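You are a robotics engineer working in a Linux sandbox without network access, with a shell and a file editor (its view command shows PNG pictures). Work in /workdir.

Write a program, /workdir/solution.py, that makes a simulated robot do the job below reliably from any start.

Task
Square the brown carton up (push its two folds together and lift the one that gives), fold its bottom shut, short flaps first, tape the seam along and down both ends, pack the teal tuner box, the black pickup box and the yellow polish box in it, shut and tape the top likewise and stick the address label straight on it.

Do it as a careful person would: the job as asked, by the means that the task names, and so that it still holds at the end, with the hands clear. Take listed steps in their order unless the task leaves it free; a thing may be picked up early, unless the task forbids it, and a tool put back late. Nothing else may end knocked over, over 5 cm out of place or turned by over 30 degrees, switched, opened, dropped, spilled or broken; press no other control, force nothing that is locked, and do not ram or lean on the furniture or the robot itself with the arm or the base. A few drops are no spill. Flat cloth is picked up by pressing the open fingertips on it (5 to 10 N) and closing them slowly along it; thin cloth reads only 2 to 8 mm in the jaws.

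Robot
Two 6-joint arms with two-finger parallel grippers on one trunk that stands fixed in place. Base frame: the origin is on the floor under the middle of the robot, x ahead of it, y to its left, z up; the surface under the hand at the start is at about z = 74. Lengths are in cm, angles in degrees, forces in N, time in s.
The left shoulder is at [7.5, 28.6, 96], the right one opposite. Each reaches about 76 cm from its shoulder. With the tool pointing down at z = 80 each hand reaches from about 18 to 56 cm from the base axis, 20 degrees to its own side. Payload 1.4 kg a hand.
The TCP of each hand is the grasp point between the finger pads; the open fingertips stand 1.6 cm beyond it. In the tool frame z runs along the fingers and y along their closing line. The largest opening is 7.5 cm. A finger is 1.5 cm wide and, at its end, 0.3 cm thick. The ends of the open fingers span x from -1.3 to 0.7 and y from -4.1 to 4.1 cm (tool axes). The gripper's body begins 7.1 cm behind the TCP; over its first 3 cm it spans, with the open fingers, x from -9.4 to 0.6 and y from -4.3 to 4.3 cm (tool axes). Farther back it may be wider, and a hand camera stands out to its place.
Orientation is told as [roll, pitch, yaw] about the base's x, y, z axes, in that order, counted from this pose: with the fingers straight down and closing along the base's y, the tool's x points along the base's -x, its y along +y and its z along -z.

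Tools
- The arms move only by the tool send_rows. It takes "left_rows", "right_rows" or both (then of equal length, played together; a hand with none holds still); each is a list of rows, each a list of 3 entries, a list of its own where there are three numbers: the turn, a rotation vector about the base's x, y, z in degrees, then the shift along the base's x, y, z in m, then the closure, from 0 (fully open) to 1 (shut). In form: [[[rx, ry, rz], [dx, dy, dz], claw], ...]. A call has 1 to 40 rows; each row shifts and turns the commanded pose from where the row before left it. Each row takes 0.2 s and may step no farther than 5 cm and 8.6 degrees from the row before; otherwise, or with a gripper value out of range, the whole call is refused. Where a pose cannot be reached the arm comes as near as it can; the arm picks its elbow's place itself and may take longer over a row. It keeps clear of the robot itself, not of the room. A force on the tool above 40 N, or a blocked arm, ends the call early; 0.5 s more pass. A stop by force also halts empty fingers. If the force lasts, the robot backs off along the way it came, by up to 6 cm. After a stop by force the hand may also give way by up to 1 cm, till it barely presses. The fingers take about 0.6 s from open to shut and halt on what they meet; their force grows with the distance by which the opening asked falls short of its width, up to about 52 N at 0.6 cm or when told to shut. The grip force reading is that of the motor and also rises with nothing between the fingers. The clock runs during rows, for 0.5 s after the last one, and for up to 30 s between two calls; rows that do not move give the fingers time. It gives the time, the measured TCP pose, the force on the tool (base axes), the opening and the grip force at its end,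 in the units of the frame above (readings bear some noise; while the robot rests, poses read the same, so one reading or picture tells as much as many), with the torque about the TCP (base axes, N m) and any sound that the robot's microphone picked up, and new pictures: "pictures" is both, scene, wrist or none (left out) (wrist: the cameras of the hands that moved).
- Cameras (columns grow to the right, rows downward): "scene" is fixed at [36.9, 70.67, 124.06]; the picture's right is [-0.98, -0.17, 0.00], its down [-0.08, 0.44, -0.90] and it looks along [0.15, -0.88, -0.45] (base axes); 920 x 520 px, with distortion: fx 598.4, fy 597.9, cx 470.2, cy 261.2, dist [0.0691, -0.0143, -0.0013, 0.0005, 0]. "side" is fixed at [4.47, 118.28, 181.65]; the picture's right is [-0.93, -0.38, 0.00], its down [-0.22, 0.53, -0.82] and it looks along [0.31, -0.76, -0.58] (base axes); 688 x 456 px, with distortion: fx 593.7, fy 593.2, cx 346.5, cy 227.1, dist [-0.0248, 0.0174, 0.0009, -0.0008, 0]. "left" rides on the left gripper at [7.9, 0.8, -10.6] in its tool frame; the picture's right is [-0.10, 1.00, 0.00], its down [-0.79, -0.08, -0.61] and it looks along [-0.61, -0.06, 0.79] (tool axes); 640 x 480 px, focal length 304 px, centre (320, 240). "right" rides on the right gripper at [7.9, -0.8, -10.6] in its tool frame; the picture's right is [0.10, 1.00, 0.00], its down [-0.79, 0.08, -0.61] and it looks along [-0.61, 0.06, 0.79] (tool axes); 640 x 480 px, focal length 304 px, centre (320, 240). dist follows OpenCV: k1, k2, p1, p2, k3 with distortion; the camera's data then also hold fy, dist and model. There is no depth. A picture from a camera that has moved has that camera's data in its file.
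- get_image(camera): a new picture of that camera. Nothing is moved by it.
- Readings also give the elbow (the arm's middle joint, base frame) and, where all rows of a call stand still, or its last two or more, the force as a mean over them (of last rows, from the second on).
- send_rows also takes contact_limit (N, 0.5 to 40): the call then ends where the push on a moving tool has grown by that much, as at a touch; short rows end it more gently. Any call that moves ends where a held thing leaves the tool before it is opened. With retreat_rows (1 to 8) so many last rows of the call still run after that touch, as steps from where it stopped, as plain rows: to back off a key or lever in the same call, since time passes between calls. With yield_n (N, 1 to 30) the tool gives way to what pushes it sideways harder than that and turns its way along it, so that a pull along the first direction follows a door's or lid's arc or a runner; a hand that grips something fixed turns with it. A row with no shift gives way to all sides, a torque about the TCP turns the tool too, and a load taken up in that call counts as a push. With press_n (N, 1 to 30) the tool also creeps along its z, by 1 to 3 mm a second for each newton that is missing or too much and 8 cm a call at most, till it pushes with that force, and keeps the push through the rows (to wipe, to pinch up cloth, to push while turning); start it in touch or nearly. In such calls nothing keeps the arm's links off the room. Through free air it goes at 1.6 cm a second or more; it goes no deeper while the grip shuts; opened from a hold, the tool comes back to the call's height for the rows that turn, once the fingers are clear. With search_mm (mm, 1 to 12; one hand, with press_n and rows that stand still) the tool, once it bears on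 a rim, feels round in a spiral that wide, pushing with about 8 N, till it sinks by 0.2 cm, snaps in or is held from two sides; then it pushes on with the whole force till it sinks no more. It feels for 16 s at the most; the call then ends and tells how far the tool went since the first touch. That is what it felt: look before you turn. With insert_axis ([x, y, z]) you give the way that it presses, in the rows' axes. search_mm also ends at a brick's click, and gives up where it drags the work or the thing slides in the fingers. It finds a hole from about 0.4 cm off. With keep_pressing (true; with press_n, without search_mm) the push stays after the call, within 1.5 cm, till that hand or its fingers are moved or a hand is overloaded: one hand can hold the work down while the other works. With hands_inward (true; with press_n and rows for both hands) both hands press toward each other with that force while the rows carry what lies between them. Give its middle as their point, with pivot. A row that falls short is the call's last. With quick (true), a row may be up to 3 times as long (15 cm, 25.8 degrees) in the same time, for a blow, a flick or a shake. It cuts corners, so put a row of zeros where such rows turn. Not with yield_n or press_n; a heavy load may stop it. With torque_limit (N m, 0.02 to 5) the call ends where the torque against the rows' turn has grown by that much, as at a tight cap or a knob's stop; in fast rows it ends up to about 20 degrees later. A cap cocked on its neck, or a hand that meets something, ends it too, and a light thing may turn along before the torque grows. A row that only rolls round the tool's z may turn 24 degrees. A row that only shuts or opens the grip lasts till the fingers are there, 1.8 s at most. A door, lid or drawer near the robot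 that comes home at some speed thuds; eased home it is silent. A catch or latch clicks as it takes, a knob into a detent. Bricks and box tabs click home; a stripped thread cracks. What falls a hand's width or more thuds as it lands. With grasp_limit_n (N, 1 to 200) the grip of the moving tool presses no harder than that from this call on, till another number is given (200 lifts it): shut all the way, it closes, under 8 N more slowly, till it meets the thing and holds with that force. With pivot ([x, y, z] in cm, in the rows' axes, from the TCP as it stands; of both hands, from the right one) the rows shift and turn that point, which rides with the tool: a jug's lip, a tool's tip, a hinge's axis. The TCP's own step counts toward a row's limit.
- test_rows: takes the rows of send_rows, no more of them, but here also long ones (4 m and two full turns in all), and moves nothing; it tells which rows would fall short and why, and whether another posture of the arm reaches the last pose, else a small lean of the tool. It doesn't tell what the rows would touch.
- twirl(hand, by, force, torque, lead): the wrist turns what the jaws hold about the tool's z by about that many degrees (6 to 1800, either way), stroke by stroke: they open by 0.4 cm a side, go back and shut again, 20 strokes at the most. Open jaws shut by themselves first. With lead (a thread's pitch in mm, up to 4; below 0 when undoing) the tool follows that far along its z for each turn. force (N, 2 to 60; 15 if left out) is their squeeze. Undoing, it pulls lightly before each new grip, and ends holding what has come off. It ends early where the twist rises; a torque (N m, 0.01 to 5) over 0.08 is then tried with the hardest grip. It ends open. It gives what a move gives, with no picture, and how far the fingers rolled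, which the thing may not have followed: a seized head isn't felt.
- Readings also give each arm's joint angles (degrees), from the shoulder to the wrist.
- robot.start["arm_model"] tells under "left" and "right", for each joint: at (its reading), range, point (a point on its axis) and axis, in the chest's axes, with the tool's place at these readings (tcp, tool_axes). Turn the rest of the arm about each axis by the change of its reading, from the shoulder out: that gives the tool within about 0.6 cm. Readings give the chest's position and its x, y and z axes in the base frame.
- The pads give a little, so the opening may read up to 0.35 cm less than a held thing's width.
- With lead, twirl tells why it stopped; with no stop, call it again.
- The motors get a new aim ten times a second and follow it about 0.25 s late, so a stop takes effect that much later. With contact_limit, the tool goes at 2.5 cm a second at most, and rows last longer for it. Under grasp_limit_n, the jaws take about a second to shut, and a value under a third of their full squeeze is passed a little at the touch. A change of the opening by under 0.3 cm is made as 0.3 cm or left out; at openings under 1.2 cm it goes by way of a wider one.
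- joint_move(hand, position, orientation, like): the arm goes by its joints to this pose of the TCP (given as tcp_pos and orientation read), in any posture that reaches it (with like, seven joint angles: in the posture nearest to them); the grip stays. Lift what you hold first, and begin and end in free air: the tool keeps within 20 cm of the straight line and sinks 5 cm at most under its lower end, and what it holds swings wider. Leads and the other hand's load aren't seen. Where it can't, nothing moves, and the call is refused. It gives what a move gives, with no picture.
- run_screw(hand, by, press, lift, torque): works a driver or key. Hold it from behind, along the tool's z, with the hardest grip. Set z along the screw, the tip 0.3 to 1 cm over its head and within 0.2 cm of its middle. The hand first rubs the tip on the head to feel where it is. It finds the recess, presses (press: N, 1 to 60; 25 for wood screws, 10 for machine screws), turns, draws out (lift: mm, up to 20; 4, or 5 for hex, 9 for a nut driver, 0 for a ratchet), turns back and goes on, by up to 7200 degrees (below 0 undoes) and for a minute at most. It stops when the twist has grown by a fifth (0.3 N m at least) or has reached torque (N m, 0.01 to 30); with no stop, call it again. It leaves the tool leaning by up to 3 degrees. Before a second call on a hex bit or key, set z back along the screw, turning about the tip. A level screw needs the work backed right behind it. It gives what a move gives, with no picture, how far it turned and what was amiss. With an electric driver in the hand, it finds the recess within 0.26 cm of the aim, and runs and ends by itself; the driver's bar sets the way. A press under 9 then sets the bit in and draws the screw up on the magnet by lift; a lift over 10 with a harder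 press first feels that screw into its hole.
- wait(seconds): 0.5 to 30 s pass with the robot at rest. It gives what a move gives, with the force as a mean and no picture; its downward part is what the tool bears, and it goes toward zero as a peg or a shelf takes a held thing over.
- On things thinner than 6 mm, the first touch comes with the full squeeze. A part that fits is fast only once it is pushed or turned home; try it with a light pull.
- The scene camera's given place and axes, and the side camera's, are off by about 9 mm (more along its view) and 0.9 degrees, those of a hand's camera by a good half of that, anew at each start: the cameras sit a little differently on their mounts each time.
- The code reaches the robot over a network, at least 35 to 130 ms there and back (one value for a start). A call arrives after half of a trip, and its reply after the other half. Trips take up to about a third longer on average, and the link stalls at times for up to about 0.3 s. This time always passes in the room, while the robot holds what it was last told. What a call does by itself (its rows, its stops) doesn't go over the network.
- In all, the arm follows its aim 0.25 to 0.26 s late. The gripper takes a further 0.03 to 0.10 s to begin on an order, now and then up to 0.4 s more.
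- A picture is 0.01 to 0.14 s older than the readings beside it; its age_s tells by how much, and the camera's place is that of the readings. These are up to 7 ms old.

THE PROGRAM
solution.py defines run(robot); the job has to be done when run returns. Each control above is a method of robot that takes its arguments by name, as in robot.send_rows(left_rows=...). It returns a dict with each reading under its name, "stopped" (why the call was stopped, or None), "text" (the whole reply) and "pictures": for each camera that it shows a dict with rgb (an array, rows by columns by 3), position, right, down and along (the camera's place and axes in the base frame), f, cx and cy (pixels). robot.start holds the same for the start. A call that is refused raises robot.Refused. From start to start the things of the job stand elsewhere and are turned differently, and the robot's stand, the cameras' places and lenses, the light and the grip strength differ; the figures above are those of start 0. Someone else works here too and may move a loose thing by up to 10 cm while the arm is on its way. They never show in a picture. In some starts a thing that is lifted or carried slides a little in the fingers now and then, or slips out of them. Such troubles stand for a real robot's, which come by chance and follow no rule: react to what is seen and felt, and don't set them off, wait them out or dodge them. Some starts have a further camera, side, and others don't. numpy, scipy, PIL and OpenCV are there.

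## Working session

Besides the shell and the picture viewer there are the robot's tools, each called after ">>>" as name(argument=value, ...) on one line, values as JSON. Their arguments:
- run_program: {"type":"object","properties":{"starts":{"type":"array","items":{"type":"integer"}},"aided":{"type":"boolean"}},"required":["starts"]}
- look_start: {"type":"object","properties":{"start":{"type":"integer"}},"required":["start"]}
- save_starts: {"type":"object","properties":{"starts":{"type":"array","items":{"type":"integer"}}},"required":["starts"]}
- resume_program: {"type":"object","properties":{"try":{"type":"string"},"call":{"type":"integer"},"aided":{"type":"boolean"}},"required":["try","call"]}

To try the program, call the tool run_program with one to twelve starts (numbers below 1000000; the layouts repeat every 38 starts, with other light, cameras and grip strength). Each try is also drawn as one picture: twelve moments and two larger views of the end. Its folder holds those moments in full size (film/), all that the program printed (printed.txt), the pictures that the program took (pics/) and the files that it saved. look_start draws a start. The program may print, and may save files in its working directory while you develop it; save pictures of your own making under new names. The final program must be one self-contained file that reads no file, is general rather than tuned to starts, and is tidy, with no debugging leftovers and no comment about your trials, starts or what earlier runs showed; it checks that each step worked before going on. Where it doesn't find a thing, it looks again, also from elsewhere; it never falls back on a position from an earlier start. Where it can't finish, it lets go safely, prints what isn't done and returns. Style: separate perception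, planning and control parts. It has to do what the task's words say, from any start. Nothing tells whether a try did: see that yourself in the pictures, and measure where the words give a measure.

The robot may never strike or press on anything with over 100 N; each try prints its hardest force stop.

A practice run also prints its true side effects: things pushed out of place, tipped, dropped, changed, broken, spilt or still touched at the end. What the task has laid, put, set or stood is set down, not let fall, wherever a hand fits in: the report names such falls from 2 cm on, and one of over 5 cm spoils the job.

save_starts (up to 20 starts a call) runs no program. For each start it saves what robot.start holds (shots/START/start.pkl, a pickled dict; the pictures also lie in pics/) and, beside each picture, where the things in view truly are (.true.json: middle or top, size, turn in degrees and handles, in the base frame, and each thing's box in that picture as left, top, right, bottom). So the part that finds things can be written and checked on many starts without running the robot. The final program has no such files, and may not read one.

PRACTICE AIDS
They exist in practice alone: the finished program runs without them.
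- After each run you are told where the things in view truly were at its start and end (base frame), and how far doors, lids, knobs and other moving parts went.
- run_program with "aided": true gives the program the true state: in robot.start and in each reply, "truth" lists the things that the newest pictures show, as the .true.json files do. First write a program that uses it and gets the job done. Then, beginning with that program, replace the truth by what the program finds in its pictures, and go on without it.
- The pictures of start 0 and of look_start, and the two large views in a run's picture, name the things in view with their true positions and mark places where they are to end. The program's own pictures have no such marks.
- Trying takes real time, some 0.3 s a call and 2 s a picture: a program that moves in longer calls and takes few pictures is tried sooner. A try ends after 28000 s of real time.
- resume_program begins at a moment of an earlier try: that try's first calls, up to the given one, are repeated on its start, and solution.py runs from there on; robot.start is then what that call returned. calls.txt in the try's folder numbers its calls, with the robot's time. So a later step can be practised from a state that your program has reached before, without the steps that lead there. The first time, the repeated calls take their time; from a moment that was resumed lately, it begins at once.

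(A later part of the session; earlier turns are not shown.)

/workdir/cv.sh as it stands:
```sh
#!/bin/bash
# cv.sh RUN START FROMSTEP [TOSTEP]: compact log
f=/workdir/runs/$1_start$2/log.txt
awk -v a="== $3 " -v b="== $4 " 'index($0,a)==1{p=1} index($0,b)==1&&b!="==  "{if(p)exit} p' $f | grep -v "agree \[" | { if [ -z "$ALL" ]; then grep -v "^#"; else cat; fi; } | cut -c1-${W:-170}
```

>>> run_program(starts=[57,58,68,69,70,71,73,74,59,72], aided=true)

```text
start 57: the program ran to its end; ended at 845 s after 413 calls; force stops 0; side effects: none; picture: runs/096_start57/film.png
truly, at the start (base frame, cm): brown carton middle [50.8, 11.4, 74.2], turned -106.0 degrees; teal tuner box middle [54.9, -35.5, 76.0], turned 139.0 degrees; brown carton inside top [46.6, 12.6, 82.3], turned -106.0 degrees; black pickup box middle [36.6, -35.5, 75.7], turned -158.0 degrees; yellow polish box middle [45.1, -22.0, 75.7], turned 125.0 degrees; address label middle [67.5, -28.7, 81.5], turned -100.0 degrees; brown carton back bottom flap middle [37.6, -1.4, 75.1], turned to 0.0 degrees (shut 90.0, open 0.0); brown carton right bottom flap middle [37.1, -4.4, 74.5], turned to -0.0 degrees (shut 90.0, open 0.0); brown carton front bottom flap middle [42.1, 14.0, 74.2], turned to 0.0 degrees (shut 90.0, open 0.0); brown carton left bottom flap middle [43.3, 16.7, 74.8], turned to 0.0 degrees (shut 90.0, open 0.0); brown carton back wall middle [46.3, -4.0, 75.1], turned to 178.0 degrees (shut 90.0, open 0.0); brown carton right wall middle [45.5, -6.9, 74.5], turned to 2.0 degrees (shut 90.0, open 0.0); brown carton left wall middle [51.7, 14.3, 74.8], turned to 2.0 degrees (shut 90.0, open 0.0); brown carton right top flap middle [53.8, -9.3, 74.5], turned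 to -0.0 degrees (shut 90.0, open 0.0); brown carton back top flap middle [55.1, -6.5, 75.1], turned to 0.0 degrees (shut 90.0, open 0.0); brown carton front top flap middle [59.6, 8.8, 74.2], turned to 0.0 degrees (shut 90.0, open 0.0)
truly, at the end (base frame, cm): brown carton middle [47.7, -7.0, 79.2], turned -146.0 degrees; teal tuner box middle [43.3, 4.4, 76.7], turned -146.0 degrees; brown carton inside top [43.1, -0.2, 74.8], turned -146.0 degrees; black pickup box middle [48.1, -2.7, 76.4], turned -146.0 degrees; yellow polish box middle [46.4, -2.8, 79.8], turned 33.0 degrees; address label middle [41.2, 2.1, 84.5], turned -56.0 degrees; red tape gun middle [45.2, 34.4, 76.9], turned 3.0 degrees; grey bar magnet middle [37.5, 48.5, 74.4], turned -90.0 degrees; brown carton right top flap middle [37.2, -4.2, 83.9], turned to 89.9 degrees (shut 90.0, open 0.0); brown carton right wall middle [33.8, -6.4, 79.2], turned to 89.8 degrees (shut 90.0, open 0.0); grey bar magnet middle [42.5, 48.5, 74.4], turned -90.0 degrees; brown carton back wall middle [38.5, 6.6, 79.2], turned to 90.2 degrees (shut 90.0, open 0.0); brown carton back top flap middle [40.8, 3.2, 84.3], turned to 90.1 degrees (shut 90.0, open 0.0); brown carton front top flap middle [45.4, -3.6, 84.3], turned to 90.2 degrees (shut 90.0, open 0.0); wound coil middle [49.0, 48.0, 74.7], turned -90.0 degrees; brown carton left top flap middle [49.0, 3.7, 83.9], turned to 89.9 degrees (shut 90.0, open 0.0)
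truly, parts that move: brown carton back bottom flap turns from 90 (shut) to 0 (open) degrees: 0 at the start, -2.2 to 90.3 on the way, 90 at the end; brown carton right bottom flap turns from 90 (shut) to 0 (open) degrees: -0 at the start, -0 to 102.3 on the way, 89.8 at the end; brown carton front bottom flap turns from 90 (shut) to 0 (open) degrees: 0 at the start, -1.5 to 90.3 on the way, 90 at the end; brown carton left bottom flap turns from 90 (shut) to 0 (open) degrees: 0 at the start, 0 to 93.1 on the way, 89.7 at the end; brown carton back wall turns from 90 (shut) to 0 (open) degrees: 178 at the start, 45 to 178 on the way, 90.2 at the end; brown carton right wall turns from 90 (shut) to 0 (open) degrees: 2 at the start, 2 to 135.1 on the way, 89.8 at the end; brown carton left wall turns from 90 (shut) to 0 (open) degrees: 2 at the start, 2 to 135.1 on the way, 89.8 at the end; brown carton right top flap turns from 90 (shut) to 0 (open) degrees: -0 at the start, -1.5 to 99.4 on the way, 89.9 at the end
all done

start 58: the program ran to its end; ended at 930 s after 441 calls; force stops 0; side effects: none; picture: runs/096_start58/film.png
truly, at the start (base frame, cm): brown carton middle [46.3, 10.9, 74.2], turned -95.0 degrees; teal tuner box middle [48.0, -22.8, 76.0], turned 132.0 degrees; brown carton inside top [41.8, 11.3, 82.3], turned -95.0 degrees; black pickup box middle [36.4, -26.8, 75.7], turned -86.0 degrees; yellow polish box middle [47.8, -36.4, 75.7], turned 148.0 degrees; address label middle [65.4, -28.4, 81.5], turned -115.0 degrees; brown carton right bottom flap middle [35.8, -7.2, 74.5], turned to -0.0 degrees (shut 90.0, open 0.0); brown carton back bottom flap middle [35.7, -4.1, 75.1], turned to 0.0 degrees (shut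 90.0, open 0.0); brown carton front bottom flap middle [37.2, 11.8, 74.2], turned to 0.0 degrees (shut 90.0, open 0.0); brown carton right wall middle [44.5, -8.0, 74.5], turned to 2.0 degrees (shut 90.0, open 0.0); brown carton left bottom flap middle [37.9, 14.7, 74.8], turned to 0.0 degrees (shut 90.0, open 0.0); brown carton back wall middle [44.8, -5.0, 75.1], turned to 178.0 degrees (shut 90.0, open 0.0); brown carton left wall middle [46.6, 13.9, 74.8], turned to 2.0 degrees (shut 90.0, open 0.0); brown carton back top flap middle [53.9, -5.8, 75.1], turned to 0.0 degrees (shut 90.0, open 0.0); brown carton front top flap middle [55.4, 10.1, 74.2], turned to 0.0 degrees (shut 90.0, open 0.0); brown carton left top flap middle [55.3, 13.1, 74.8], turned to 0.0 degrees (shut 90.0, open 0.0)
truly, at the end (base frame, cm): brown carton middle [47.8, -6.9, 79.2], turned -143.0 degrees; teal tuner box middle [41.5, 3.3, 76.7], turned -144.0 degrees; brown carton inside top [42.8, -0.4, 74.8], turned -143.0 degrees; black pickup box middle [47.7, -2.5, 76.4], turned -143.0 degrees; yellow polish box middle [46.8, -1.6, 79.9], turned -142.0 degrees; address label middle [40.7, 2.4, 84.5], turned -52.0 degrees; red tape gun middle [44.7, 32.2, 76.9], turned 5.0 degrees; grey bar magnet middle [37.5, 48.5, 74.4], turned -90.0 degrees; brown carton right top flap middle [37.2, -4.7, 83.9], turned to 89.9 degrees (shut 90.0, open 0.0); brown carton right wall middle [33.9, -7.2, 79.2], turned to 90.3 degrees (shut 90.0, open 0.0); grey bar magnet middle [42.5, 48.5, 74.4], turned -90.0 degrees; brown carton back top flap middle [40.4, 2.9, 84.3], turned to 90.2 degrees (shut 90.0, open 0.0); brown carton back wall middle [37.9, 6.2, 79.2], turned to 89.7 degrees (shut 90.0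, open 0.0); brown carton front top flap middle [45.3, -3.7, 84.3], turned to 90.2 degrees (shut 90.0, open 0.0); wound coil middle [49.0, 48.0, 74.7], turned -90.0 degrees; brown carton left top flap middle [48.5, 4.0, 83.9], turned to 89.9 degrees (shut 90.0, open 0.0)
truly, parts that move: brown carton right bottom flap turns from 90 (shut) to 0 (open) degrees: -0 at the start, -0 to 104.6 on the way, 89.9 at the end; brown carton back bottom flap turns from 90 (shut) to 0 (open) degrees: 0 at the start, -2.1 to 90.3 on the way, 90 at the end; brown carton front bottom flap turns from 90 (shut) to 0 (open) degrees: 0 at the start, -1.5 to 90.3 on the way, 90 at the end; brown carton right wall turns from 90 (shut) to 0 (open) degrees: 2 at the start, 2 to 135.1 on the way, 90.3 at the end; brown carton left bottom flap turns from 90 (shut) to 0 (open) degrees: 0 at the start, 0 to 93.4 on the way, 89.7 at the end; brown carton back wall turns from 90 (shut) to 0 (open) degrees: 178 at the start, 45 to 178 on the way, 89.7 at the end; brown carton left wall turns from 90 (shut) to 0 (open) degrees: 2 at the start, 2 to 135.1 on the way, 90.3 at the end; brown carton back top flap turns from 90 (shut) to 0 (open) degrees: 0 at the start, -3.2 to 90.3 on the way, 90.2 at the end
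all done

start 68: the program ran to its end; ended at 1006 s after 487 calls; force stops 1, the hardest at 40 N; side effects: none; picture: runs/096_start68/film.png
truly, at the start (base frame, cm): brown carton middle [41.6, 7.2, 74.2], turned -70.0 degrees; teal tuner box middle [54.7, -28.0, 76.0], turned -84.0 degrees; brown carton inside top [37.4, 5.7, 82.3], turned -70.0 degrees; black pickup box middle [37.7, -26.4, 75.7], turned -36.0 degrees; yellow polish box middle [37.9, -38.6, 75.7], turned -156.0 degrees; address label middle [66.6, -31.5, 81.5], turned -77.0 degrees; brown carton left bottom flap middle [32.3, 7.1, 74.8], turned to 0.0 degrees (shut 90.0, open 0.0); brown carton front bottom flap middle [33.0, 4.1, 74.2], turned to 0.0 degrees (shut 90.0, open 0.0); brown carton left wall middle [40.6, 10.1, 74.8], turned to 2.0 degrees (shut 90.0, open 0.0); brown carton back bottom flap middle [38.4, -10.9, 75.1], turned to 0.0 degrees (shut 90.0, open 0.0); brown carton back wall middle [47.0, -7.8, 75.1], turned to 178.0 degrees (shut 90.0, open 0.0); brown carton left top flap middle [48.8, 13.0, 74.8], turned to 0.0 degrees (shut 90.0, open 0.0); brown carton front top flap middle [50.2, 10.3, 74.2], turned to 0.0 degrees (shut 90.0, open 0.0); brown carton back top flap middle [55.6, -4.7, 75.1], turned to 0.0 degrees (shut 90.0, open 0.0); label feeder middle [69.1, -30.9, 77.7], turned -77.0 degrees; red tape gun middle [47.4, 32.9, 76.9], turned 0.0 degrees
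truly, at the end (base frame, cm): brown carton middle [47.5, -6.8, 79.2], turned -140.0 degrees; teal tuner box middle [43.5, 5.2, 76.7], turned -142.0 degrees; brown carton inside top [42.3, -0.6, 74.8], turned -140.0 degrees; black pickup box middle [48.1, -1.9, 76.4], turned 41.0 degrees; yellow polish box middle [47.0, -1.0, 79.9], turned -138.0 degrees; address label middle [40.1, 2.0, 84.5], turned -50.0 degrees; red tape gun middle [47.5, 32.9, 76.9], turned 1.0 degrees; grey bar magnet middle [37.5, 48.5, 74.4], turned -90.0 degrees; brown carton right top flap middle [36.9, -5.2, 83.9], turned to 89.9 degrees (shut 90.0, open 0.0); brown carton right wall middle [33.8, -7.7, 79.2], turned to 90.5 degrees (shut 90.0, open 0.0); grey bar magnet middle [42.5, 48.5, 74.4], turned -90.0 degrees; brown carton back top flap middle [39.7, 2.7, 84.3], turned to 90.2 degrees (shut 90.0, open 0.0); brown carton back wall middle [37.1, 5.8, 79.2], turned to 89.5 degrees (shut 90.0, open 0.0); brown carton front top flap middle [44.9, -3.7, 84.3], turned to 90.2 degrees (shut 90.0, open 0.0); wound coil middle [49.0, 48.0, 74.7], turned -90.0 degrees; brown carton left top flap middle [47.7, 4.1, 83.9], turned to 89.9 degrees (shut 90.0, open 0.0)
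truly, parts that move: brown carton left bottom flap turns from 90 (shut) to 0 (open) degrees: 0 at the start, 0 to 95 on the way, 89.7 at the end; brown carton front bottom flap turns from 90 (shut) to 0 (open) degrees: 0 at the start, -1.4 to 90.3 on the way, 90 at the end; brown carton left wall turns from 90 (shut) to 0 (open) degrees: 2 at the start, 2 to 135.1 on the way, 90.5 at the end; brown carton back bottom flap turns from 90 (shut) to 0 (open) degrees: 0 at the start, -2.1 to 90.3 on the way, 90 at the end; brown carton back wall turns from 90 (shut) to 0 (open) degrees: 178 at the start, 45 to 178 on the way, 89.5 at the end; brown carton left top flap turns from 90 (shut) to 0 (open) degrees: 0 at the start, -1.1 to 94.8 on the way, 89.9 at the end; brown carton front top flap turns from 90 (shut) to 0 (open) degrees: 0 at the start, 0 to 90.3 on the way, 90.2 at the end; brown carton back top flap turns from 90 (shut) to 0 (open) degrees: 0 at the start, -2.3 to 90.3 on the way, 90.2 at the end
all done

start 69: the program ran to its end; ended at 935 s after 456 calls; force stops 0; side effects: none; picture: runs/096_start69/film.png
truly, at the start (base frame, cm): brown carton middle [48.3, 5.5, 74.2], turned -74.0 degrees; teal tuner box middle [47.9, -33.7, 76.0], turned 76.0 degrees; brown carton inside top [44.0, 4.3, 82.3], turned -74.0 degrees; black pickup box middle [38.0, -33.0, 75.7], turned 69.0 degrees; yellow polish box middle [60.1, -25.7, 75.7], turned -111.0 degrees; address label middle [69.9, -37.1, 81.5], turned -99.0 degrees; brown carton left bottom flap middle [39.1, 6.0, 74.8], turned to 0.0 degrees (shut 90.0, open 0.0); brown carton front bottom flap middle [39.5, 3.0, 74.2], turned to 0.0 degrees (shut 90.0, open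 0.0); brown carton left wall middle [47.5, 8.4, 74.8], turned to 2.0 degrees (shut 90.0, open 0.0); brown carton back bottom flap middle [43.9, -12.4, 75.1], turned to 0.0 degrees (shut 90.0, open 0.0); brown carton left top flap middle [55.9, 10.8, 74.8], turned to 0.0 degrees (shut 90.0, open 0.0); brown carton back wall middle [52.7, -9.9, 75.1], turned to 178.0 degrees (shut 90.0, open 0.0); brown carton front top flap middle [57.1, 8.0, 74.2], turned to 0.0 degrees (shut 90.0, open 0.0); red tape gun middle [51.6, 29.0, 76.9], turned -2.0 degrees; brown carton back top flap middle [61.5, -7.4, 75.1], turned to 0.0 degrees (shut 90.0, open 0.0)
truly, at the end (base frame, cm): brown carton middle [48.2, -7.0, 79.2], turned -144.0 degrees; teal tuner box middle [44.7, 5.1, 76.7], turned 33.0 degrees; brown carton inside top [43.4, -0.4, 74.8], turned -144.0 degrees; black pickup box middle [48.3, -2.2, 76.4], turned 35.0 degrees; yellow polish box middle [48.7, -0.9, 79.9], turned -145.0 degrees; address label middle [41.5, 2.0, 84.5], turned -55.0 degrees; grey bar magnet middle [42.5, 43.5, 74.4], turned -90.0 degrees; brown carton right top flap middle [37.6, -4.5, 83.9], turned to 89.9 degrees (shut 90.0, open 0.0); brown carton right wall middle [34.3, -6.9, 79.2], turned to 89.8 degrees (shut 90.0, open 0.0); red tape gun middle [51.5, 28.7, 76.9], turned -2.0 degrees; grey bar magnet middle [47.5, 43.5, 74.4], turned -90.0 degrees; brown carton back top flap middle [40.9, 3.0, 84.3], turned to 90.1 degrees (shut 90.0, open 0.0); brown carton back wall middle [38.5, 6.2, 79.2], turned to 90.2 degrees (shut 90.0, open 0.0); brown carton front top flap middle [45.8, -3.7, 84.3], turned to 90.2 degrees (shut 90.0, open 0.0); wound coil middle [54.0, 43.0, 74.7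], turned -90.0 degrees; brown carton left top flap middle [49.1, 3.8, 83.9], turned to 89.9 degrees (shut 90.0, open 0.0)
truly, parts that move: brown carton left bottom flap turns from 90 (shut) to 0 (open) degrees: 0 at the start, 0 to 94.8 on the way, 89.7 at the end; brown carton front bottom flap turns from 90 (shut) to 0 (open) degrees: 0 at the start, -2.5 to 90.3 on the way, 90 at the end; brown carton left wall turns from 90 (shut) to 0 (open) degrees: 2 at the start, 2 to 135.1 on the way, 89.8 at the end; brown carton back bottom flap turns from 90 (shut) to 0 (open) degrees: 0 at the start, -2.1 to 90.3 on the way, 90 at the end; brown carton left top flap turns from 90 (shut) to 0 (open) degrees: 0 at the start, 0 to 93.2 on the way, 89.9 at the end; brown carton back wall turns from 90 (shut) to 0 (open) degrees: 178 at the start, 45 to 178 on the way, 90.2 at the end; brown carton front top flap turns from 90 (shut) to 0 (open) degrees: 0 at the start, -0.2 to 90.3 on the way, 90.2 at the end; brown carton back top flap turns from 90 (shut) to 0 (open) degrees: 0 at the start, -2.4 to 90.3 on the way, 90.1 at the end
all done

start 70: the program ran to its end; ended at 906 s after 444 calls; force stops 0; side effects: none; picture: runs/096_start70/film.png
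truly, at the start (base frame, cm): brown carton middle [52.0, 8.8, 74.2], turned -107.0 degrees; teal tuner box middle [42.8, -24.1, 76.0], turned -111.0 degrees; brown carton inside top [47.7, 10.1, 82.3], turned -107.0 degrees; black pickup box middle [33.5, -33.2, 75.7], turned 81.0 degrees; yellow polish box middle [46.0, -34.1, 75.7], turned -178.0 degrees; address label middle [64.6, -32.4, 81.5], turned -74.0 degrees; brown carton back bottom flap middle [38.7, -3.9, 75.1], turned to 0.0 degrees (shut 90.0, open 0.0); brown carton right bottom flap middle [38.2, -6.9, 74.5], turned to -0.0 degrees (shut 90.0, open 0.0); brown carton front bottom flap middle [43.2, 11.4, 74.2], turned to 0.0 degrees (shut 90.0, open 0.0); brown carton right wall middle [46.5, -9.4, 74.5], turned to 2.0 degrees (shut 90.0, open 0.0); brown carton left bottom flap middle [44.5, 14.2, 74.8], turned to 0.0 degrees (shut 90.0, open 0.0); brown carton back wall middle [47.4, -6.5, 75.1], turned to 178.0 degrees (shut 90.0, open 0.0); brown carton right top flap middle [54.9, -11.9, 74.5], turned to -0.0 degrees (shut 90.0, open 0.0); brown carton left wall middle [52.9, 11.7, 74.8], turned to 2.0 degrees (shut 90.0, open 0.0); brown carton back top flap middle [56.2, -9.1, 75.1], turned to 0.0 degrees (shut 90.0, open 0.0); brown carton front top flap middle [60.7, 6.2, 74.2], turned to 0.0 degrees (shut 90.0, open 0.0)
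truly, at the end (base frame, cm): brown carton middle [48.3, -6.9, 79.2], turned -144.0 degrees; teal tuner box middle [44.5, 5.0, 76.7], turned -147.0 degrees; brown carton inside top [43.4, -0.3, 74.8], turned -144.0 degrees; black pickup box middle [48.1, -2.3, 76.4], turned -144.0 degrees; yellow polish box middle [47.6, -2.1, 79.9], turned -143.0 degrees; address label middle [41.2, 2.5, 84.5], turned -53.0 degrees; red tape gun middle [48.6, 30.6, 76.9], turned 5.0 degrees; grey bar magnet middle [37.5, 48.5, 74.4], turned -90.0 degrees; brown carton right top flap middle [37.7, -4.5, 83.9], turned to 89.9 degrees (shut 90.0, open 0.0); brown carton right wall middle [34.4, -6.9, 79.2], turned to 90.1 degrees (shut 90.0, open 0.0); grey bar magnet middle [42.5, 48.5, 74.4], turned -90.0 degrees; brown carton back wall middle [38.6, 6.3, 79.2], turned to 89.9 degrees (shut 90.0, open 0.0); brown carton back top flap middle [41.0, 3.0, 84.3], turned to 90.1 degrees (shut 90.0, open 0.0); wound coil middle [49.0, 48.0, 74.7], turned -90.0 degrees; brown carton front top flap middle [45.9, -3.7, 84.3], turned to 90.2 degrees (shut 90.0, open 0.0); brown carton left top flap middle [49.2, 3.9, 83.9], turned to 89.9 degrees (shut 90.0, open 0.0)
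truly, parts that move: brown carton back bottom flap turns from 90 (shut) to 0 (open) degrees: 0 at the start, -2.1 to 90.3 on the way, 90 at the end; brown carton right bottom flap turns from 90 (shut) to 0 (open) degrees: -0 at the start, -0 to 101.4 on the way, 89.9 at the end; brown carton front bottom flap turns from 90 (shut) to 0 (open) degrees: 0 at the start, -1.5 to 90.3 on the way, 90 at the end; brown carton right wall turns from 90 (shut) to 0 (open) degrees: 2 at the start, 2 to 135.1 on the way, 90.1 at the end; brown carton left bottom flap turns from 90 (shut) to 0 (open) degrees: 0 at the start, 0 to 94.1 on the way, 89.7 at the end; brown carton back wall turns from 90 (shut) to 0 (open) degrees: 178 at the start, 45 to 178 on the way, 89.9 at the end; brown carton right top flap turns from 90 (shut) to 0 (open) degrees: -0 at the start, -2.2 to 99.3 on the way, 89.9 at the end; brown carton left wall turns from 90 (shut) to 0 (open) degrees: 2 at the start, 2 to 135.1 on the way, 90.1 at the end
all done

start 71: the program ran to its end; ended at 814 s after 397 calls; force stops 0; side effects: none; picture: runs/096_start71/film.png
truly, at the start (base frame, cm): brown carton middle [37.3, 15.4, 74.2], turned -91.0 degrees; teal tuner box middle [41.0, -34.4, 76.0], turned 102.0 degrees; brown carton inside top [32.9, 15.5, 82.3], turned -91.0 degrees; black pickup box middle [29.7, -25.8, 75.7], turned -63.0 degrees; yellow polish box middle [35.1, -15.0, 75.7], turned -174.0 degrees; address label middle [60.7, -31.9, 81.5], turned -103.0 degrees; brown carton back bottom flap middle [27.9, -0.4, 75.1], turned to 0.0 degrees (shut 90.0, open 0.0); brown carton right bottom flap middle [28.2, -3.4, 74.5], turned to -0.0 degrees (shut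 90.0, open 0.0); brown carton front bottom flap middle [28.2, 15.6, 74.2], turned to 0.0 degrees (shut 90.0, open 0.0); brown carton back wall middle [37.0, -0.6, 75.1], turned to 178.0 degrees (shut 90.0, open 0.0); brown carton left bottom flap middle [28.6, 18.6, 74.8], turned to 0.0 degrees (shut 90.0, open 0.0); brown carton right wall middle [36.9, -3.6, 74.5], turned to 2.0 degrees (shut 90.0, open 0.0); brown carton left wall middle [37.4, 18.4, 74.8], turned to 2.0 degrees (shut 90.0, open 0.0); brown carton back top flap middle [46.1, -0.8, 75.1], turned to 0.0 degrees (shut 90.0, open 0.0); brown carton right top flap middle [45.7, -3.8, 74.5], turned to -0.0 degrees (shut 90.0, open 0.0); brown carton front top flap middle [46.4, 15.2, 74.2], turned to 0.0 degrees (shut 90.0, open 0.0)
truly, at the end (base frame, cm): brown carton middle [45.7, -1.0, 79.2], turned -143.0 degrees; teal tuner box middle [41.9, 10.9, 76.7], turned -146.0 degrees; brown carton inside top [40.8, 5.5, 74.8], turned -143.0 degrees; yellow polish box middle [46.2, 5.2, 79.9], turned -143.0 degrees; address label middle [38.7, 7.8, 84.5], turned -54.0 degrees; brown carton back top flap middle [38.2, 8.7, 84.3], turned to 90.1 degrees (shut 90.0, open 0.0); brown carton back wall middle [35.8, 12.0, 79.2], turned to 90.4 degrees (shut 90.0, open 0.0); grey bar magnet middle [32.5, 48.5, 74.4], turned -90.0 degrees; red tape gun middle [48.7, 34.4, 76.9], turned 0.0 degrees; grey bar magnet middle [37.5, 48.5, 74.4], turned -90.0 degrees; brown carton left top flap middle [46.4, 9.8, 83.9], turned to 89.9 degrees (shut 90.0, open 0.0); wound coil middle [44.0, 48.0, 74.7], turned -90.0 degrees; brown carton left wall middle [49.6, 12.2, 79.2], turned to 89.6 degrees (shut 90.0, open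 0.0); brown carton right top flap middle [35.0, 1.2, 83.9], turned to 89.9 degrees (shut 90.0, open 0.0); brown carton front top flap middle [43.3, 2.2, 84.3], turned to 90.2 degrees (shut 90.0, open 0.0); wound coil middle [50.0, 48.0, 74.7], turned -90.0 degrees
truly, parts that move: brown carton back bottom flap turns from 90 (shut) to 0 (open) degrees: 0 at the start, -2.1 to 90.3 on the way, 90 at the end; brown carton right bottom flap turns from 90 (shut) to 0 (open) degrees: -0 at the start, -0 to 100.2 on the way, 89.8 at the end; brown carton front bottom flap turns from 90 (shut) to 0 (open) degrees: 0 at the start, -1.5 to 90.3 on the way, 90 at the end; brown carton back wall turns from 90 (shut) to 0 (open) degrees: 178 at the start, 45 to 178 on the way, 90.4 at the end; brown carton left bottom flap turns from 90 (shut) to 0 (open) degrees: 0 at the start, 0 to 94 on the way, 89.7 at the end; brown carton right wall turns from 90 (shut) to 0 (open) degrees: 2 at the start, 2 to 135.1 on the way, 89.6 at the end; brown carton left wall turns from 90 (shut) to 0 (open) degrees: 2 at the start, 2 to 135.1 on the way, 89.6 at the end; brown carton back top flap turns from 90 (shut) to 0 (open) degrees: 0 at the start, -3.2 to 90.3 on the way, 90.1 at the end
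all done

start 73: the program ran to its end; ended at 771 s after 384 calls; force stops 0; side effects: none; picture: runs/096_start73/film.png
truly, at the start (base frame, cm): brown carton middle [46.5, 5.5, 74.2], turned -90.0 degrees; teal tuner box middle [42.6, -37.8, 76.0], turned 83.0 degrees; brown carton inside top [42.0, 5.5, 82.3], turned -90.0 degrees; black pickup box middle [34.5, -32.0, 75.7], turned -90.0 degrees; yellow polish box middle [48.4, -27.3, 75.7], turned 3.0 degrees; address label middle [63.5, -33.0, 81.5], turned -90.0 degrees; brown carton front bottom flap middle [37.4, 5.5, 74.2], turned to 0.0 degrees (shut 90.0, open 0.0); brown carton left bottom flap middle [37.8, 8.5, 74.8], turned to 0.0 degrees (shut 90.0, open 0.0); brown carton back bottom flap middle [37.4, -10.5, 75.1], turned to 0.0 degrees (shut 90.0, open 0.0); brown carton left wall middle [46.5, 8.5, 74.8], turned to 2.0 degrees (shut 90.0, open 0.0); brown carton back wall middle [46.5, -10.5, 75.1], turned to 178.0 degrees (shut 90.0, open 0.0); brown carton left top flap middle [55.2, 8.5, 74.8], turned to 0.0 degrees (shut 90.0, open 0.0); brown carton front top flap middle [55.6, 5.5, 74.2], turned to 0.0 degrees (shut 90.0, open 0.0); brown carton back top flap middle [55.6, -10.5, 75.1], turned to 0.0 degrees (shut 90.0, open 0.0); red tape gun middle [48.9, 27.2, 76.9], turned 5.0 degrees; label feeder middle [66.1, -33.0, 77.7], turned -90.0 degrees
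truly, at the end (base frame, cm): brown carton middle [48.5, -7.7, 79.2], turned -141.0 degrees; teal tuner box middle [43.2, 3.3, 76.7], turned -141.0 degrees; brown carton inside top [43.3, -1.4, 74.8], turned -141.0 degrees; black pickup box middle [48.5, -3.2, 76.4], turned -141.0 degrees; yellow polish box middle [47.5, -2.6, 79.9], turned 40.0 degrees; address label middle [63.5, -33.0, 81.5], turned -90.0 degrees; red tape gun middle [34.0, 23.0, 76.9], turned 39.0 degrees; brown carton back top flap middle [38.1, 4.9, 88.4], turned to 0.0 degrees (shut 90.0, open 0.0); grey bar magnet middle [37.5, 43.5, 74.4], turned -90.0 degrees; brown carton right top flap middle [37.4, -6.3, 86.0], turned to 59.7 degrees (shut 90.0, open 0.0); grey bar magnet middle [42.5, 43.5, 74.4], turned -90.0 degrees; brown carton front top flap middle [48.5, -7.6, 88.4], turned to 1.2 degrees (shut 90.0, open 0.0); brown carton right wall middle [34.7, -8.5, 79.2], turned to 89.9 degrees (shut 90.0, open 0.0); brown carton back wall middle [38.1, 4.9, 79.2], turned to 90.1 degrees (shut 90.0, open 0.0); brown carton left top flap middle [49.3, 3.5, 86.1], turned to 57.1 degrees (shut 90.0, open 0.0); brown carton left wall middle [52.0, 5.7, 79.2], turned to 89.9 degrees (shut 90.0, open 0.0)
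truly, parts that move: brown carton front bottom flap turns from 90 (shut) to 0 (open) degrees: 0 at the start, -2.7 to 90.3 on the way, 90 at the end; brown carton left bottom flap turns from 90 (shut) to 0 (open) degrees: 0 at the start, 0 to 94.9 on the way, 89.7 at the end; brown carton back bottom flap turns from 90 (shut) to 0 (open) degrees: 0 at the start, -2.1 to 90.3 on the way, 90 at the end; brown carton left wall turns from 90 (shut) to 0 (open) degrees: 2 at the start, 2 to 135.1 on the way, 89.9 at the end; brown carton back wall turns from 90 (shut) to 0 (open) degrees: 178 at the start, 45 to 178 on the way, 90.1 at the end; brown carton left top flap turns from 90 (shut) to 0 (open) degrees: 0 at the start, 0 to 97.7 on the way, 57.1 at the end; brown carton front top flap turns from 90 (shut) to 0 (open) degrees: 0 at the start, -0.2 to 5.1 on the way, 1.2 at the end; brown carton back top flap turns from 90 (shut) to 0 (open) degrees: 0 at the start, -1.9 to 2.1 on the way, 0 at the end
trouble in fold2 the short flaps are not held down

start 74: the program ran to its end; ended at 974 s after 518 calls; force stops 0; side effects: none; picture: runs/096_start74/film.png
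truly, at the start (base frame, cm): brown carton middle [35.5, 4.7, 74.2], turned -64.0 degrees; teal tuner box middle [38.3, -34.5, 76.0], turned 102.0 degrees; brown carton inside top [31.5, 2.8, 82.3], turned -64.0 degrees; black pickup box middle [29.3, -26.4, 75.7], turned -96.0 degrees; yellow polish box middle [53.5, -27.3, 75.7], turned 62.0 degrees; address label middle [62.9, -29.1, 81.5], turned -95.0 degrees; brown carton back bottom flap middle [34.2, -13.7, 75.1], turned to 0.0 degrees (shut 90.0, open 0.0); brown carton left bottom flap middle [26.4, 3.6, 74.8], turned to 0.0 degrees (shut 90.0, open 0.0); brown carton front bottom flap middle [27.3, 0.8, 74.2], turned to 0.0 degrees (shut 90.0, open 0.0); brown carton left wall middle [34.2, 7.4, 74.8], turned to 2.0 degrees (shut 90.0, open 0.0); brown carton back wall middle [42.4, -9.7, 75.1], turned to 178.0 degrees (shut 90.0, open 0.0); brown carton left top flap middle [42.1, 11.2, 74.8], turned to 0.0 degrees (shut 90.0, open 0.0); brown carton front top flap middle [43.8, 8.6, 74.2], turned to 0.0 degrees (shut 90.0, open 0.0); brown carton back top flap middle [50.7, -5.8, 75.1], turned to 0.0 degrees (shut 90.0, open 0.0); red tape gun middle [41.5, 32.0, 76.9], turned 1.0 degrees; label feeder middle [65.5, -29.4, 77.7], turned -95.0 degrees
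truly, at the end (base frame, cm): brown carton middle [47.7, -6.5, 79.2], turned -144.0 degrees; teal tuner box middle [43.0, 4.6, 76.7], turned -147.0 degrees; brown carton inside top [42.9, 0.1, 74.8], turned -144.0 degrees; black pickup box middle [47.5, -1.9, 76.4], turned 36.0 degrees; yellow polish box middle [47.9, -1.1, 80.0], turned 35.0 degrees; address label middle [48.3, -25.4, 74.0], turned -97.0 degrees; red tape gun middle [34.5, 24.8, 76.9], turned 53.0 degrees; grey bar magnet middle [32.5, 48.5, 74.4], turned -90.0 degrees; grey bar magnet middle [37.5, 48.5, 74.4], turned -90.0 degrees; brown carton right top flap middle [37.1, -4.1, 83.9], turned to 90.0 degrees (shut 90.0, open 0.0); brown carton right wall middle [33.8, -6.5, 79.2], turned to 89.7 degrees (shut 90.0, open 0.0); wound coil middle [44.0, 48.0, 74.7], turned -90.0 degrees; brown carton back top flap middle [40.4, 3.4, 84.3], turned to 90.2 degrees (shut 90.0, open 0.0); brown carton back wall middle [38.0, 6.6, 79.2], turned to 90.3 degrees (shut 90.0, open 0.0); brown carton front top flap middle [45.3, -3.3, 84.3], turned to 90.3 degrees (shut 90.0, open 0.0); wound coil middle [50.0, 48.0, 74.7], turned -90.0 degrees
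truly, parts that move: brown carton back bottom flap turns from 90 (shut) to 0 (open) degrees: 0 at the start, -2.2 to 90.3 on the way, 90 at the end; brown carton left bottom flap turns from 90 (shut) to 0 (open) degrees: 0 at the start, 0 to 93.7 on the way, 89.7 at the end; brown carton front bottom flap turns from 90 (shut) to 0 (open) degrees: 0 at the start, -1.5 to 90.3 on the way, 90 at the end; brown carton left wall turns from 90 (shut) to 0 (open) degrees: 2 at the start, 2 to 135.1 on the way, 89.7 at the end; brown carton back wall turns from 90 (shut) to 0 (open) degrees: 178 at the start, 45 to 178 on the way, 90.3 at the end; brown carton left top flap turns from 90 (shut) to 0 (open) degrees: 0 at the start, 0 to 93.7 on the way, 90 at the end; brown carton front top flap turns from 90 (shut) to 0 (open) degrees: 0 at the start, 0 to 90.3 on the way, 90.3 at the end; brown carton back top flap turns from 90 (shut) to 0 (open) degrees: 0 at the start, -2.5 to 90.3 on the way, 90.2 at the end
trouble in label the address label is not to be seen

start 59: the program ran to its end; ended at 928 s after 492 calls; force stops 0; side effects: none; picture: runs/096_start59/film.png
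truly, at the start (base frame, cm): brown carton middle [28.2, 2.7, 74.2], turned -83.0 degrees; teal tuner box middle [36.8, -33.7, 76.0], turned 84.0 degrees; brown carton inside top [23.8, 2.2, 82.3], turned -83.0 degrees; black pickup box middle [22.4, -34.4, 75.7], turned -83.0 degrees; yellow polish box middle [44.6, -28.1, 75.7], turned -83.0 degrees; address label middle [56.3, -40.8, 81.5], turned -64.0 degrees; brown carton left wall middle [27.8, 5.7, 74.8], turned to 2.0 degrees (shut 90.0, open 0.0); brown carton front bottom flap middle [19.2, 1.6, 74.2], turned to 0.0 degrees (shut 90.0, open 0.0); brown carton left bottom flap middle [19.2, 4.6, 74.8], turned to 0.0 degrees (shut 90.0, open 0.0); brown carton back wall middle [30.3, -13.1, 75.1], turned to 178.0 degrees (shut 90.0, open 0.0); brown carton left top flap middle [36.5, 6.8, 74.8], turned to 0.0 degrees (shut 90.0, open 0.0); brown carton front top flap middle [37.3, 3.9, 74.2], turned to 0.0 degrees (shut 90.0, open 0.0); brown carton back bottom flap middle [21.2, -14.3, 75.1], turned to 0.0 degrees (shut 90.0, open 0.0); brown carton back top flap middle [39.3, -12.0, 75.1], turned to 0.0 degrees (shut 90.0, open 0.0); brown carton right wall middle [30.7, -16.1, 74.5], turned to 2.0 degrees (shut 90.0, open 0.0); brown carton right bottom flap middle [22.0, -17.2, 74.5], turned to -0.0 degrees (shut 90.0, open 0.0)
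truly, at the end (base frame, cm): brown carton middle [47.3, -3.3, 79.2], turned -127.0 degrees; teal tuner box middle [39.6, 5.7, 76.7], turned 52.0 degrees; brown carton inside top [40.8, 1.7, 74.8], turned -127.0 degrees; black pickup box middle [46.6, 1.3, 76.4], turned 53.0 degrees; yellow polish box middle [46.0, 2.5, 79.9], turned -127.0 degrees; address label middle [56.3, -40.8, 81.5], turned -64.0 degrees; red tape gun middle [33.9, 22.8, 76.9], turned 30.0 degrees; grey bar magnet middle [32.5, 38.5, 74.4], turned -90.0 degrees; grey bar magnet middle [27.5, 38.5, 74.4], turned -90.0 degrees; wound coil middle [39.0, 38.0, 74.7], turned -90.0 degrees; brown carton back top flap middle [36.8, 4.8, 86.8], turned to 51.8 degrees (shut 90.0, open 0.0); wound coil middle [45.0, 38.0, 74.7], turned -90.0 degrees; brown carton left top flap middle [45.1, 7.4, 84.1], turned to 87.4 degrees (shut 90.0, open 0.0); brown carton right top flap middle [36.5, -4.0, 84.1], turned to 87.4 degrees (shut 90.0, open 0.0); brown carton back wall middle [34.3, 6.7, 79.2], turned to 89.9 degrees (shut 90.0, open 0.0); brown carton right wall middle [34.0, -7.2, 79.2], turned to 90.1 degrees (shut 90.0, open 0.0)
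truly, parts that move: brown carton left wall turns from 90 (shut) to 0 (open) degrees: 2 at the start, 2 to 135.1 on the way, 90.1 at the end; brown carton front bottom flap turns from 90 (shut) to 0 (open) degrees: 0 at the start, -1.5 to 90.3 on the way, 90 at the end; brown carton left bottom flap turns from 90 (shut) to 0 (open) degrees: 0 at the start, 0 to 94.8 on the way, 89.7 at the end; brown carton back wall turns from 90 (shut) to 0 (open) degrees: 178 at the start, 45 to 178 on the way, 89.9 at the end; brown carton left top flap turns from 90 (shut) to 0 (open) degrees: 0 at the start, 0 to 93.7 on the way, 87.4 at the end; brown carton front top flap turns from 90 (shut) to 0 (open) degrees: 0 at the start, -0.1 to 90.3 on the way, 52 at the end; brown carton back bottom flap turns from 90 (shut) to 0 (open) degrees: 0 at the start, -2.1 to 90.3 on the way, 90 at the end; brown carton back top flap turns from 90 (shut) to 0 (open) degrees: 0 at the start, -2.5 to 90.3 on the way, 51.8 at the end
trouble in tape2 the right hand has no room to work

start 72: the program ran to its end; ended at 869 s after 451 calls; force stops 2, the hardest at 48 N; side effects: none; picture: runs/096_start72/film.png
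truly, at the start (base frame, cm): brown carton middle [26.9, 7.9, 74.2], turned -87.0 degrees; teal tuner box middle [42.7, -26.6, 76.0], turned 110.0 degrees; brown carton inside top [22.5, 7.7, 82.3], turned -87.0 degrees; black pickup box middle [25.4, -27.1, 75.7], turned -125.0 degrees; yellow polish box middle [40.9, -37.7, 75.7], turned -159.0 degrees; address label middle [53.8, -33.0, 81.5], turned -87.0 degrees; brown carton back wall middle [27.7, -8.0, 75.1], turned to 178.0 degrees (shut 90.0, open 0.0); brown carton left wall middle [26.8, 10.9, 74.8], turned to 2.0 degrees (shut 90.0, open 0.0); brown carton front bottom flap middle [17.8, 7.5, 74.2], turned to 0.0 degrees (shut 90.0, open 0.0); brown carton front top flap middle [36.1, 8.4, 74.2], turned to 0.0 degrees (shut 90.0, open 0.0); brown carton left bottom flap middle [18.1, 10.5, 74.8], turned to 0.0 degrees (shut 90.0, open 0.0); brown carton left top flap middle [35.5, 11.4, 74.8], turned to 0.0 degrees (shut 90.0, open 0.0); brown carton back bottom flap middle [18.6, -8.5, 75.1], turned to 0.0 degrees (shut 90.0, open 0.0); brown carton back top flap middle [36.8, -7.6, 75.1], turned to 0.0 degrees (shut 90.0, open 0.0); brown carton right wall middle [27.9, -11.1, 74.5], turned to 2.0 degrees (shut 90.0, open 0.0); brown carton right bottom flap middle [19.1, -11.5, 74.5], turned to -0.0 degrees (shut 90.0, open 0.0)
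truly, at the end (base frame, cm): brown carton middle [45.4, -7.1, 79.2], turned -143.0 degrees; teal tuner box middle [40.3, 3.9, 76.7], turned 36.0 degrees; black pickup box middle [44.2, -3.4, 76.5], turned -144.0 degrees; yellow polish box middle [45.0, -1.7, 80.0], turned -144.0 degrees; address label middle [29.2, -33.1, 97.8], turned 32.0 degrees; red tape gun middle [34.4, 24.5, 76.9], turned 53.0 degrees; grey bar magnet middle [32.5, 48.5, 74.4], turned -90.0 degrees; grey bar magnet middle [27.5, 48.5, 74.4], turned -90.0 degrees; brown carton right top flap middle [34.8, -4.8, 83.9], turned to 90.0 degrees (shut 90.0, open 0.0); wound coil middle [39.0, 48.0, 74.7], turned -90.0 degrees; brown carton right wall middle [31.6, -7.2, 79.2], turned to 90.3 degrees (shut 90.0, open 0.0); brown carton back top flap middle [38.1, 2.8, 84.3], turned to 90.1 degrees (shut 90.0, open 0.0); brown carton back wall middle [35.7, 6.0, 79.2], turned to 89.7 degrees (shut 90.0, open 0.0); brown carton front top flap middle [43.0, -3.9, 84.3], turned to 90.3 degrees (shut 90.0, open 0.0); wound coil middle [45.0, 48.0, 74.7], turned -90.0 degrees; label feeder middle [56.5, -32.8, 77.7], turned -87.0 degrees
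truly, parts that move: brown carton back wall turns from 90 (shut) to 0 (open) degrees: 178 at the start, 45 to 178 on the way, 89.7 at the end; brown carton left wall turns from 90 (shut) to 0 (open) degrees: 2 at the start, 2 to 135.1 on the way, 90.3 at the end; brown carton front bottom flap turns from 90 (shut) to 0 (open) degrees: 0 at the start, -1.4 to 90.3 on the way, 90 at the end; brown carton front top flap turns from 90 (shut) to 0 (open) degrees: 0 at the start, -0.2 to 90.3 on the way, 90.3 at the end; brown carton left bottom flap turns from 90 (shut) to 0 (open) degrees: 0 at the start, 0 to 93.4 on the way, 89.7 at the end; brown carton left top flap turns from 90 (shut) to 0 (open) degrees: 0 at the start, 0 to 95 on the way, 90 at the end; brown carton back bottom flap turns from 90 (shut) to 0 (open) degrees: 0 at the start, -2.1 to 90.3 on the way, 90 at the end; brown carton back top flap turns from 90 (shut) to 0 (open) degrees: 0 at the start, -2.5 to 90.3 on the way, 90.1 at the end
trouble in label the address label is not to be seen
```

```bash
cd /workdir; ALL=1 W=200 ./cv.sh 096 74 label | head -50; echo; ALL=1 W=200 ./cv.sh 096 72 label | head -50
```

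```text
== label from call 355 cpu 95 MB 269
#356 t750 l [ 30.9  32.  102.7] F1 g5.98 w 89.7 
#357 t756 r [ 54.7 -28.8  82.9] F2 g2.4 w 89.7 
   note address label [ 62.7 -29.4] -6 err [-0.1 -0.1] -1.1
   note address label [ 62.7 -29.3] -5 err [-0.1 -0. ] -0.2
#359 t757 r [ 54.6 -28.8  82.6] F3 g2.4 w 89.7 
#360 t759 r [ 58.5 -29.2  81.3] F3 g2.4 w 89.7 
#361 t760 r [ 58.4 -29.1  81.1] F2 g2.4 w 89.7 
#362 t761 r [ 58.7 -29.1  82.2] F5 g0.01 w 89.7 
#363 t762 r [ 58.3 -29.2  81. ] F2 g2.42 w 89.7 
#364 t764 r [ 54.7 -28.8  82.4] F4 g2.42 w 89.7 
#365 t765 r [ 54.  -28.6  82.8] F3 g2.42 w 89.7 
   note address label [ 63.3 -29.4] -6 err [0.4 0. ] -1.0
   note address label [ 62.7 -29.3] -5 err [-0.2  0.1] -0.2
#367 t766 r [ 53.9 -28.8  82.9] F2 g2.42 w 89.7 
#368 t767 r [ 53.8 -28.9  82.8] F2 g2.42 w 89.7 
#369 t768 r [ 53.9 -29.   82.7] F2 g2.42 w 89.7 
#370 t770 r [ 57.6 -29.4  81. ] F4 g2.42 w 89.7 
#371 t771 r [ 57.5 -29.1  80.8] F0 g2.42 w 89.7 
#372 t771 r [ 57.5 -29.2  80.9] F1 g2.42 w 89.7 
#373 t772 r [ 57.5 -29.1  81. ] F2 g2.42 w 89.7 
#374 t773 r [ 57.9 -29.1  82.4] F5 g0.01 w 89.7 
#375 t775 r [ 57.7 -29.1  81.5] F1 g2.42 w 89.7 
#376 t776 r [ 53.9 -28.7  82.7] F4 g2.42 w 89.7 
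#377 t778 r [ 53.1 -28.6  82.7] F3 g2.42 w 89.7 
   note address label [ 63.3 -29.5] -6 err [ 1.8 -0.2] -1.0
   note address label [ 62.7 -29.3] -5 err [ 1.2 -0. ] -0.2
#379 t779 r [ 53.1 -28.7  82.7] F3 g2.42 w 89.7 
#380 t779 r [ 53.2 -28.8  82.8] F1 g2.42 w 89.7 
#381 t780 r [ 53.  -28.8  82.6] F3 g2.42 w 89.7 
#382 t782 r [ 56.8 -29.3  81.2] F3 g2.42 w 89.7 
#383 t783 r [ 56.8 -29.1  81.2] F3 g2.42 w 89.7 
#384 t784 r [ 57.1 -29.   82.3] F5 g0.01 w 89.7 
#385 t785 r [ 56.9 -29.1  81.4] F3 g2.42 w 89.7 
#386 t787 r [ 52.9 -28.6  82.4] F4 g2.42 w 89.7 
#387 t788 r [ 52.2 -28.6  82.8] F3 g2.42 w 89.7 
   note address label [ 63.4 -29.5] -7 err [ 1.6 -0.3] -1.9
   note address label [ 62.7 -29.3] -5 err [ 0.9 -0.1] -0.2
#389 t789 r [ 52.3 -28.6  82.8] F4 g2.42 w 89.7 
#390 t790 r [ 52.3 -28.8  82.8] F2 g2.42 w 89.7 
#391 t791 r [ 52.2 -28.6  82.5] F1 g2.42 w 89.7 
#392 t793 r [ 56.1 -29.1  81. ] F3 g2.42 w 89.7 
#393 t793 r [ 56.1 -29.1  81. ] F3 g2.42 w 89.7 
#394 t794 r [ 55.9 -29.   81. ] F3 g2.42 w 89.7 
#395 t795 r [ 55.9 -28.9  80.9] F2 g0.0 w 89.7 
#396 t797 r [ 55.9 -28.9  80.9] F1 g2.4 w 89.7 
#397 t798 r [ 52.1 -28.6  82.4] F4 g2.4 w 89.7 
#398 t800 r [ 52.9 -28.6  82.9] F2 g2.4 w 89.7 
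   note address label [ 63.2 -29.4] -6 err [ 1.4 -0.2] -1.3
   note address label [ 62.7 -29.3] -5 err [ 0.9 -0.1] -0.2

== label from call 363 cpu 83 MB 294
#364 t733 l [ 30.8  31.9 102.5] F3 g5.98 w 90.3 
#365 t739 r [ 46.2 -33.2  83. ] F2 g2.4 w 90.3 
   note address label [ 54.4 -32.7] 3 err [0.5 0.3] 0.4
   note address label [ 53.9 -33. ] 4 err [-0. -0.] 0.9
#367 t740 r [ 46.2 -33.3  83. ] F1 g2.4 w 90.3 
#368 t742 r [ 49.6 -33.   81.1] F2 g2.4 w 90.3 
#369 t742 r [ 50.2 -33.1  82.7] F3 g0.02 w 90.3 stopped in row 1 (right hand): the force on the tool passed its limit at 48 N (the readings are from after the stop); the commanded pose is now the meas
!  MISHAP the right arm was stopped ['label:2991', 'g:3076', 'peel:2855', 'grip:2010', 'play:1981']
   TRUE [40.6 -0.6 79.2] 37.0 up 0 wall 90.3 B [90, 90, 90, 90] T [90, 90, 90, 90]
#371 t743 l [ 30.7  31.8 102.3] F3 g5.98 w 90.3 
#372 t744 l [ 30.1  31.8 106.3] F4 g5.98 w 90.3 
#373 t745 r [ 50.2 -33.1  82.7] F3 g0.02 w 90.3 
#374 t747 r [ 45.6 -33.5  88.8] F4 g0.02 w 90.3 
#375 t751 r [ 30.5 -31.9 102.1] F2 g0.02 w 90.3 
#376 t752 r [ 30.8 -31.9 102.6] F1 g0.02 w 90.3 
#377 t753 l [ 30.9  31.9 102.6] F1 g5.98 w 90.3 
#378 t754 l [ 30.8  32.1 102.6] F2 g5.98 w 90.3 
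#379 t756 l [34.6  8.6 97.1] F4 g5.98 w 90.3 
#381 t759 r [ 35.4 -10.5  97.5] F4 g0.02 w 90.3 
   SEEN [40.7 -0.5 79.3] 36.3 shear 0 [90 87 60 87] agree 0.22 views 2 cpu 0.6
   TRUE [40.6 -0.6 79.2] 37.0 up 0 wall 90.3 B [90, 90, 90, 90] T [90, 90, 90, 90]
#383 t762 l [39.2  4.3 96.6] F3 g5.98 w 90.3 
#385 t764 l [ 30.9  32.1 102.6] F3 g5.98 w 90.3 
#386 t767 r [39.4 -6.4 97.2] F4 g0.02 w 90.3 
#388 t769 r [ 30.6 -32.1 102.6] F3 g0.02 w 90.3 
   label seen None
#389 t775 r [ 46.  -33.3  82.9] F3 g2.42 w 90.3 
#391 t778 r [ 44.2 -28.7  95.7] F2 g2.42 w 90.3 
#393 t784 r [ 47.3 -27.1  96.9] F4 g2.42 w 90.3 
   note address label [ 51.5 -30.5] -10 err [-0. -0.] -0.3
#395 t789 r [ 43.7 -29.3  82.9] F3 g2.42 w 90.3 
   note address label [ 52.  -30.6] -12 err [ 0.5 -0.2] -1.9
   note address label [ 51.5 -30.5] -10 err [-0. -0.] -0.3
#397 t790 r [ 43.8 -29.3  82.9] F1 g2.42 w 90.3 
#398 t792 r [ 47.2 -30.2  81.1] F2 g2.42 w 90.3 
#399 t793 r [ 47.3 -30.   81. ] F2 g2.42 w 90.3 
#400 t794 r [ 47.8 -29.9  82.7] F1 g0.02 w 90.3 stopped in row 1 (right hand): the force on the tool passed its limit at 48 N (the readings are from after the stop); the commanded pose is now the meas
!  MISHAP the right arm was stopped ['label:2991', 'g:3076', 'peel:2855', 'grip:2010', 'play:1981']
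   TRUE [40.6 -0.6 79.2] 37.0 up 0 wall 90.3 B [90, 90, 90, 90] T [90, 90, 90, 90]
#402 t795 l [ 30.8  32.2 102.6] F2 g5.98 w 90.3 
#403 t796 l [ 30.3  32.3 106.4] F3 g5.98 w 90.3 
#404 t797 r [ 47.8 -29.8  82.8] F3 g0.02 w 90.3 
#405 t799 r [ 43.4 -29.2  89.2] F3 g0.02 w 90.3 
#406 t802 r [ 30.6 -32.1 102.4] F1 g0.02 w 90.3 
#407 t803 r [ 30.8 -31.9 102.5] F3 g0.02 w 90.3 
#408 t804 l [ 31.1  32.1 102.7] F3 g5.98 w 90.3 
#409 t805 l [ 30.8  31.9 102.5] F4 g5.98 w 90.3 
#410 t808 l [34.7  8.7 97. ] F6 g5.98 w 90.3 
#412 t810 r [ 35.7 -10.3  97.8] F2 g0.02 w 90.3 
```

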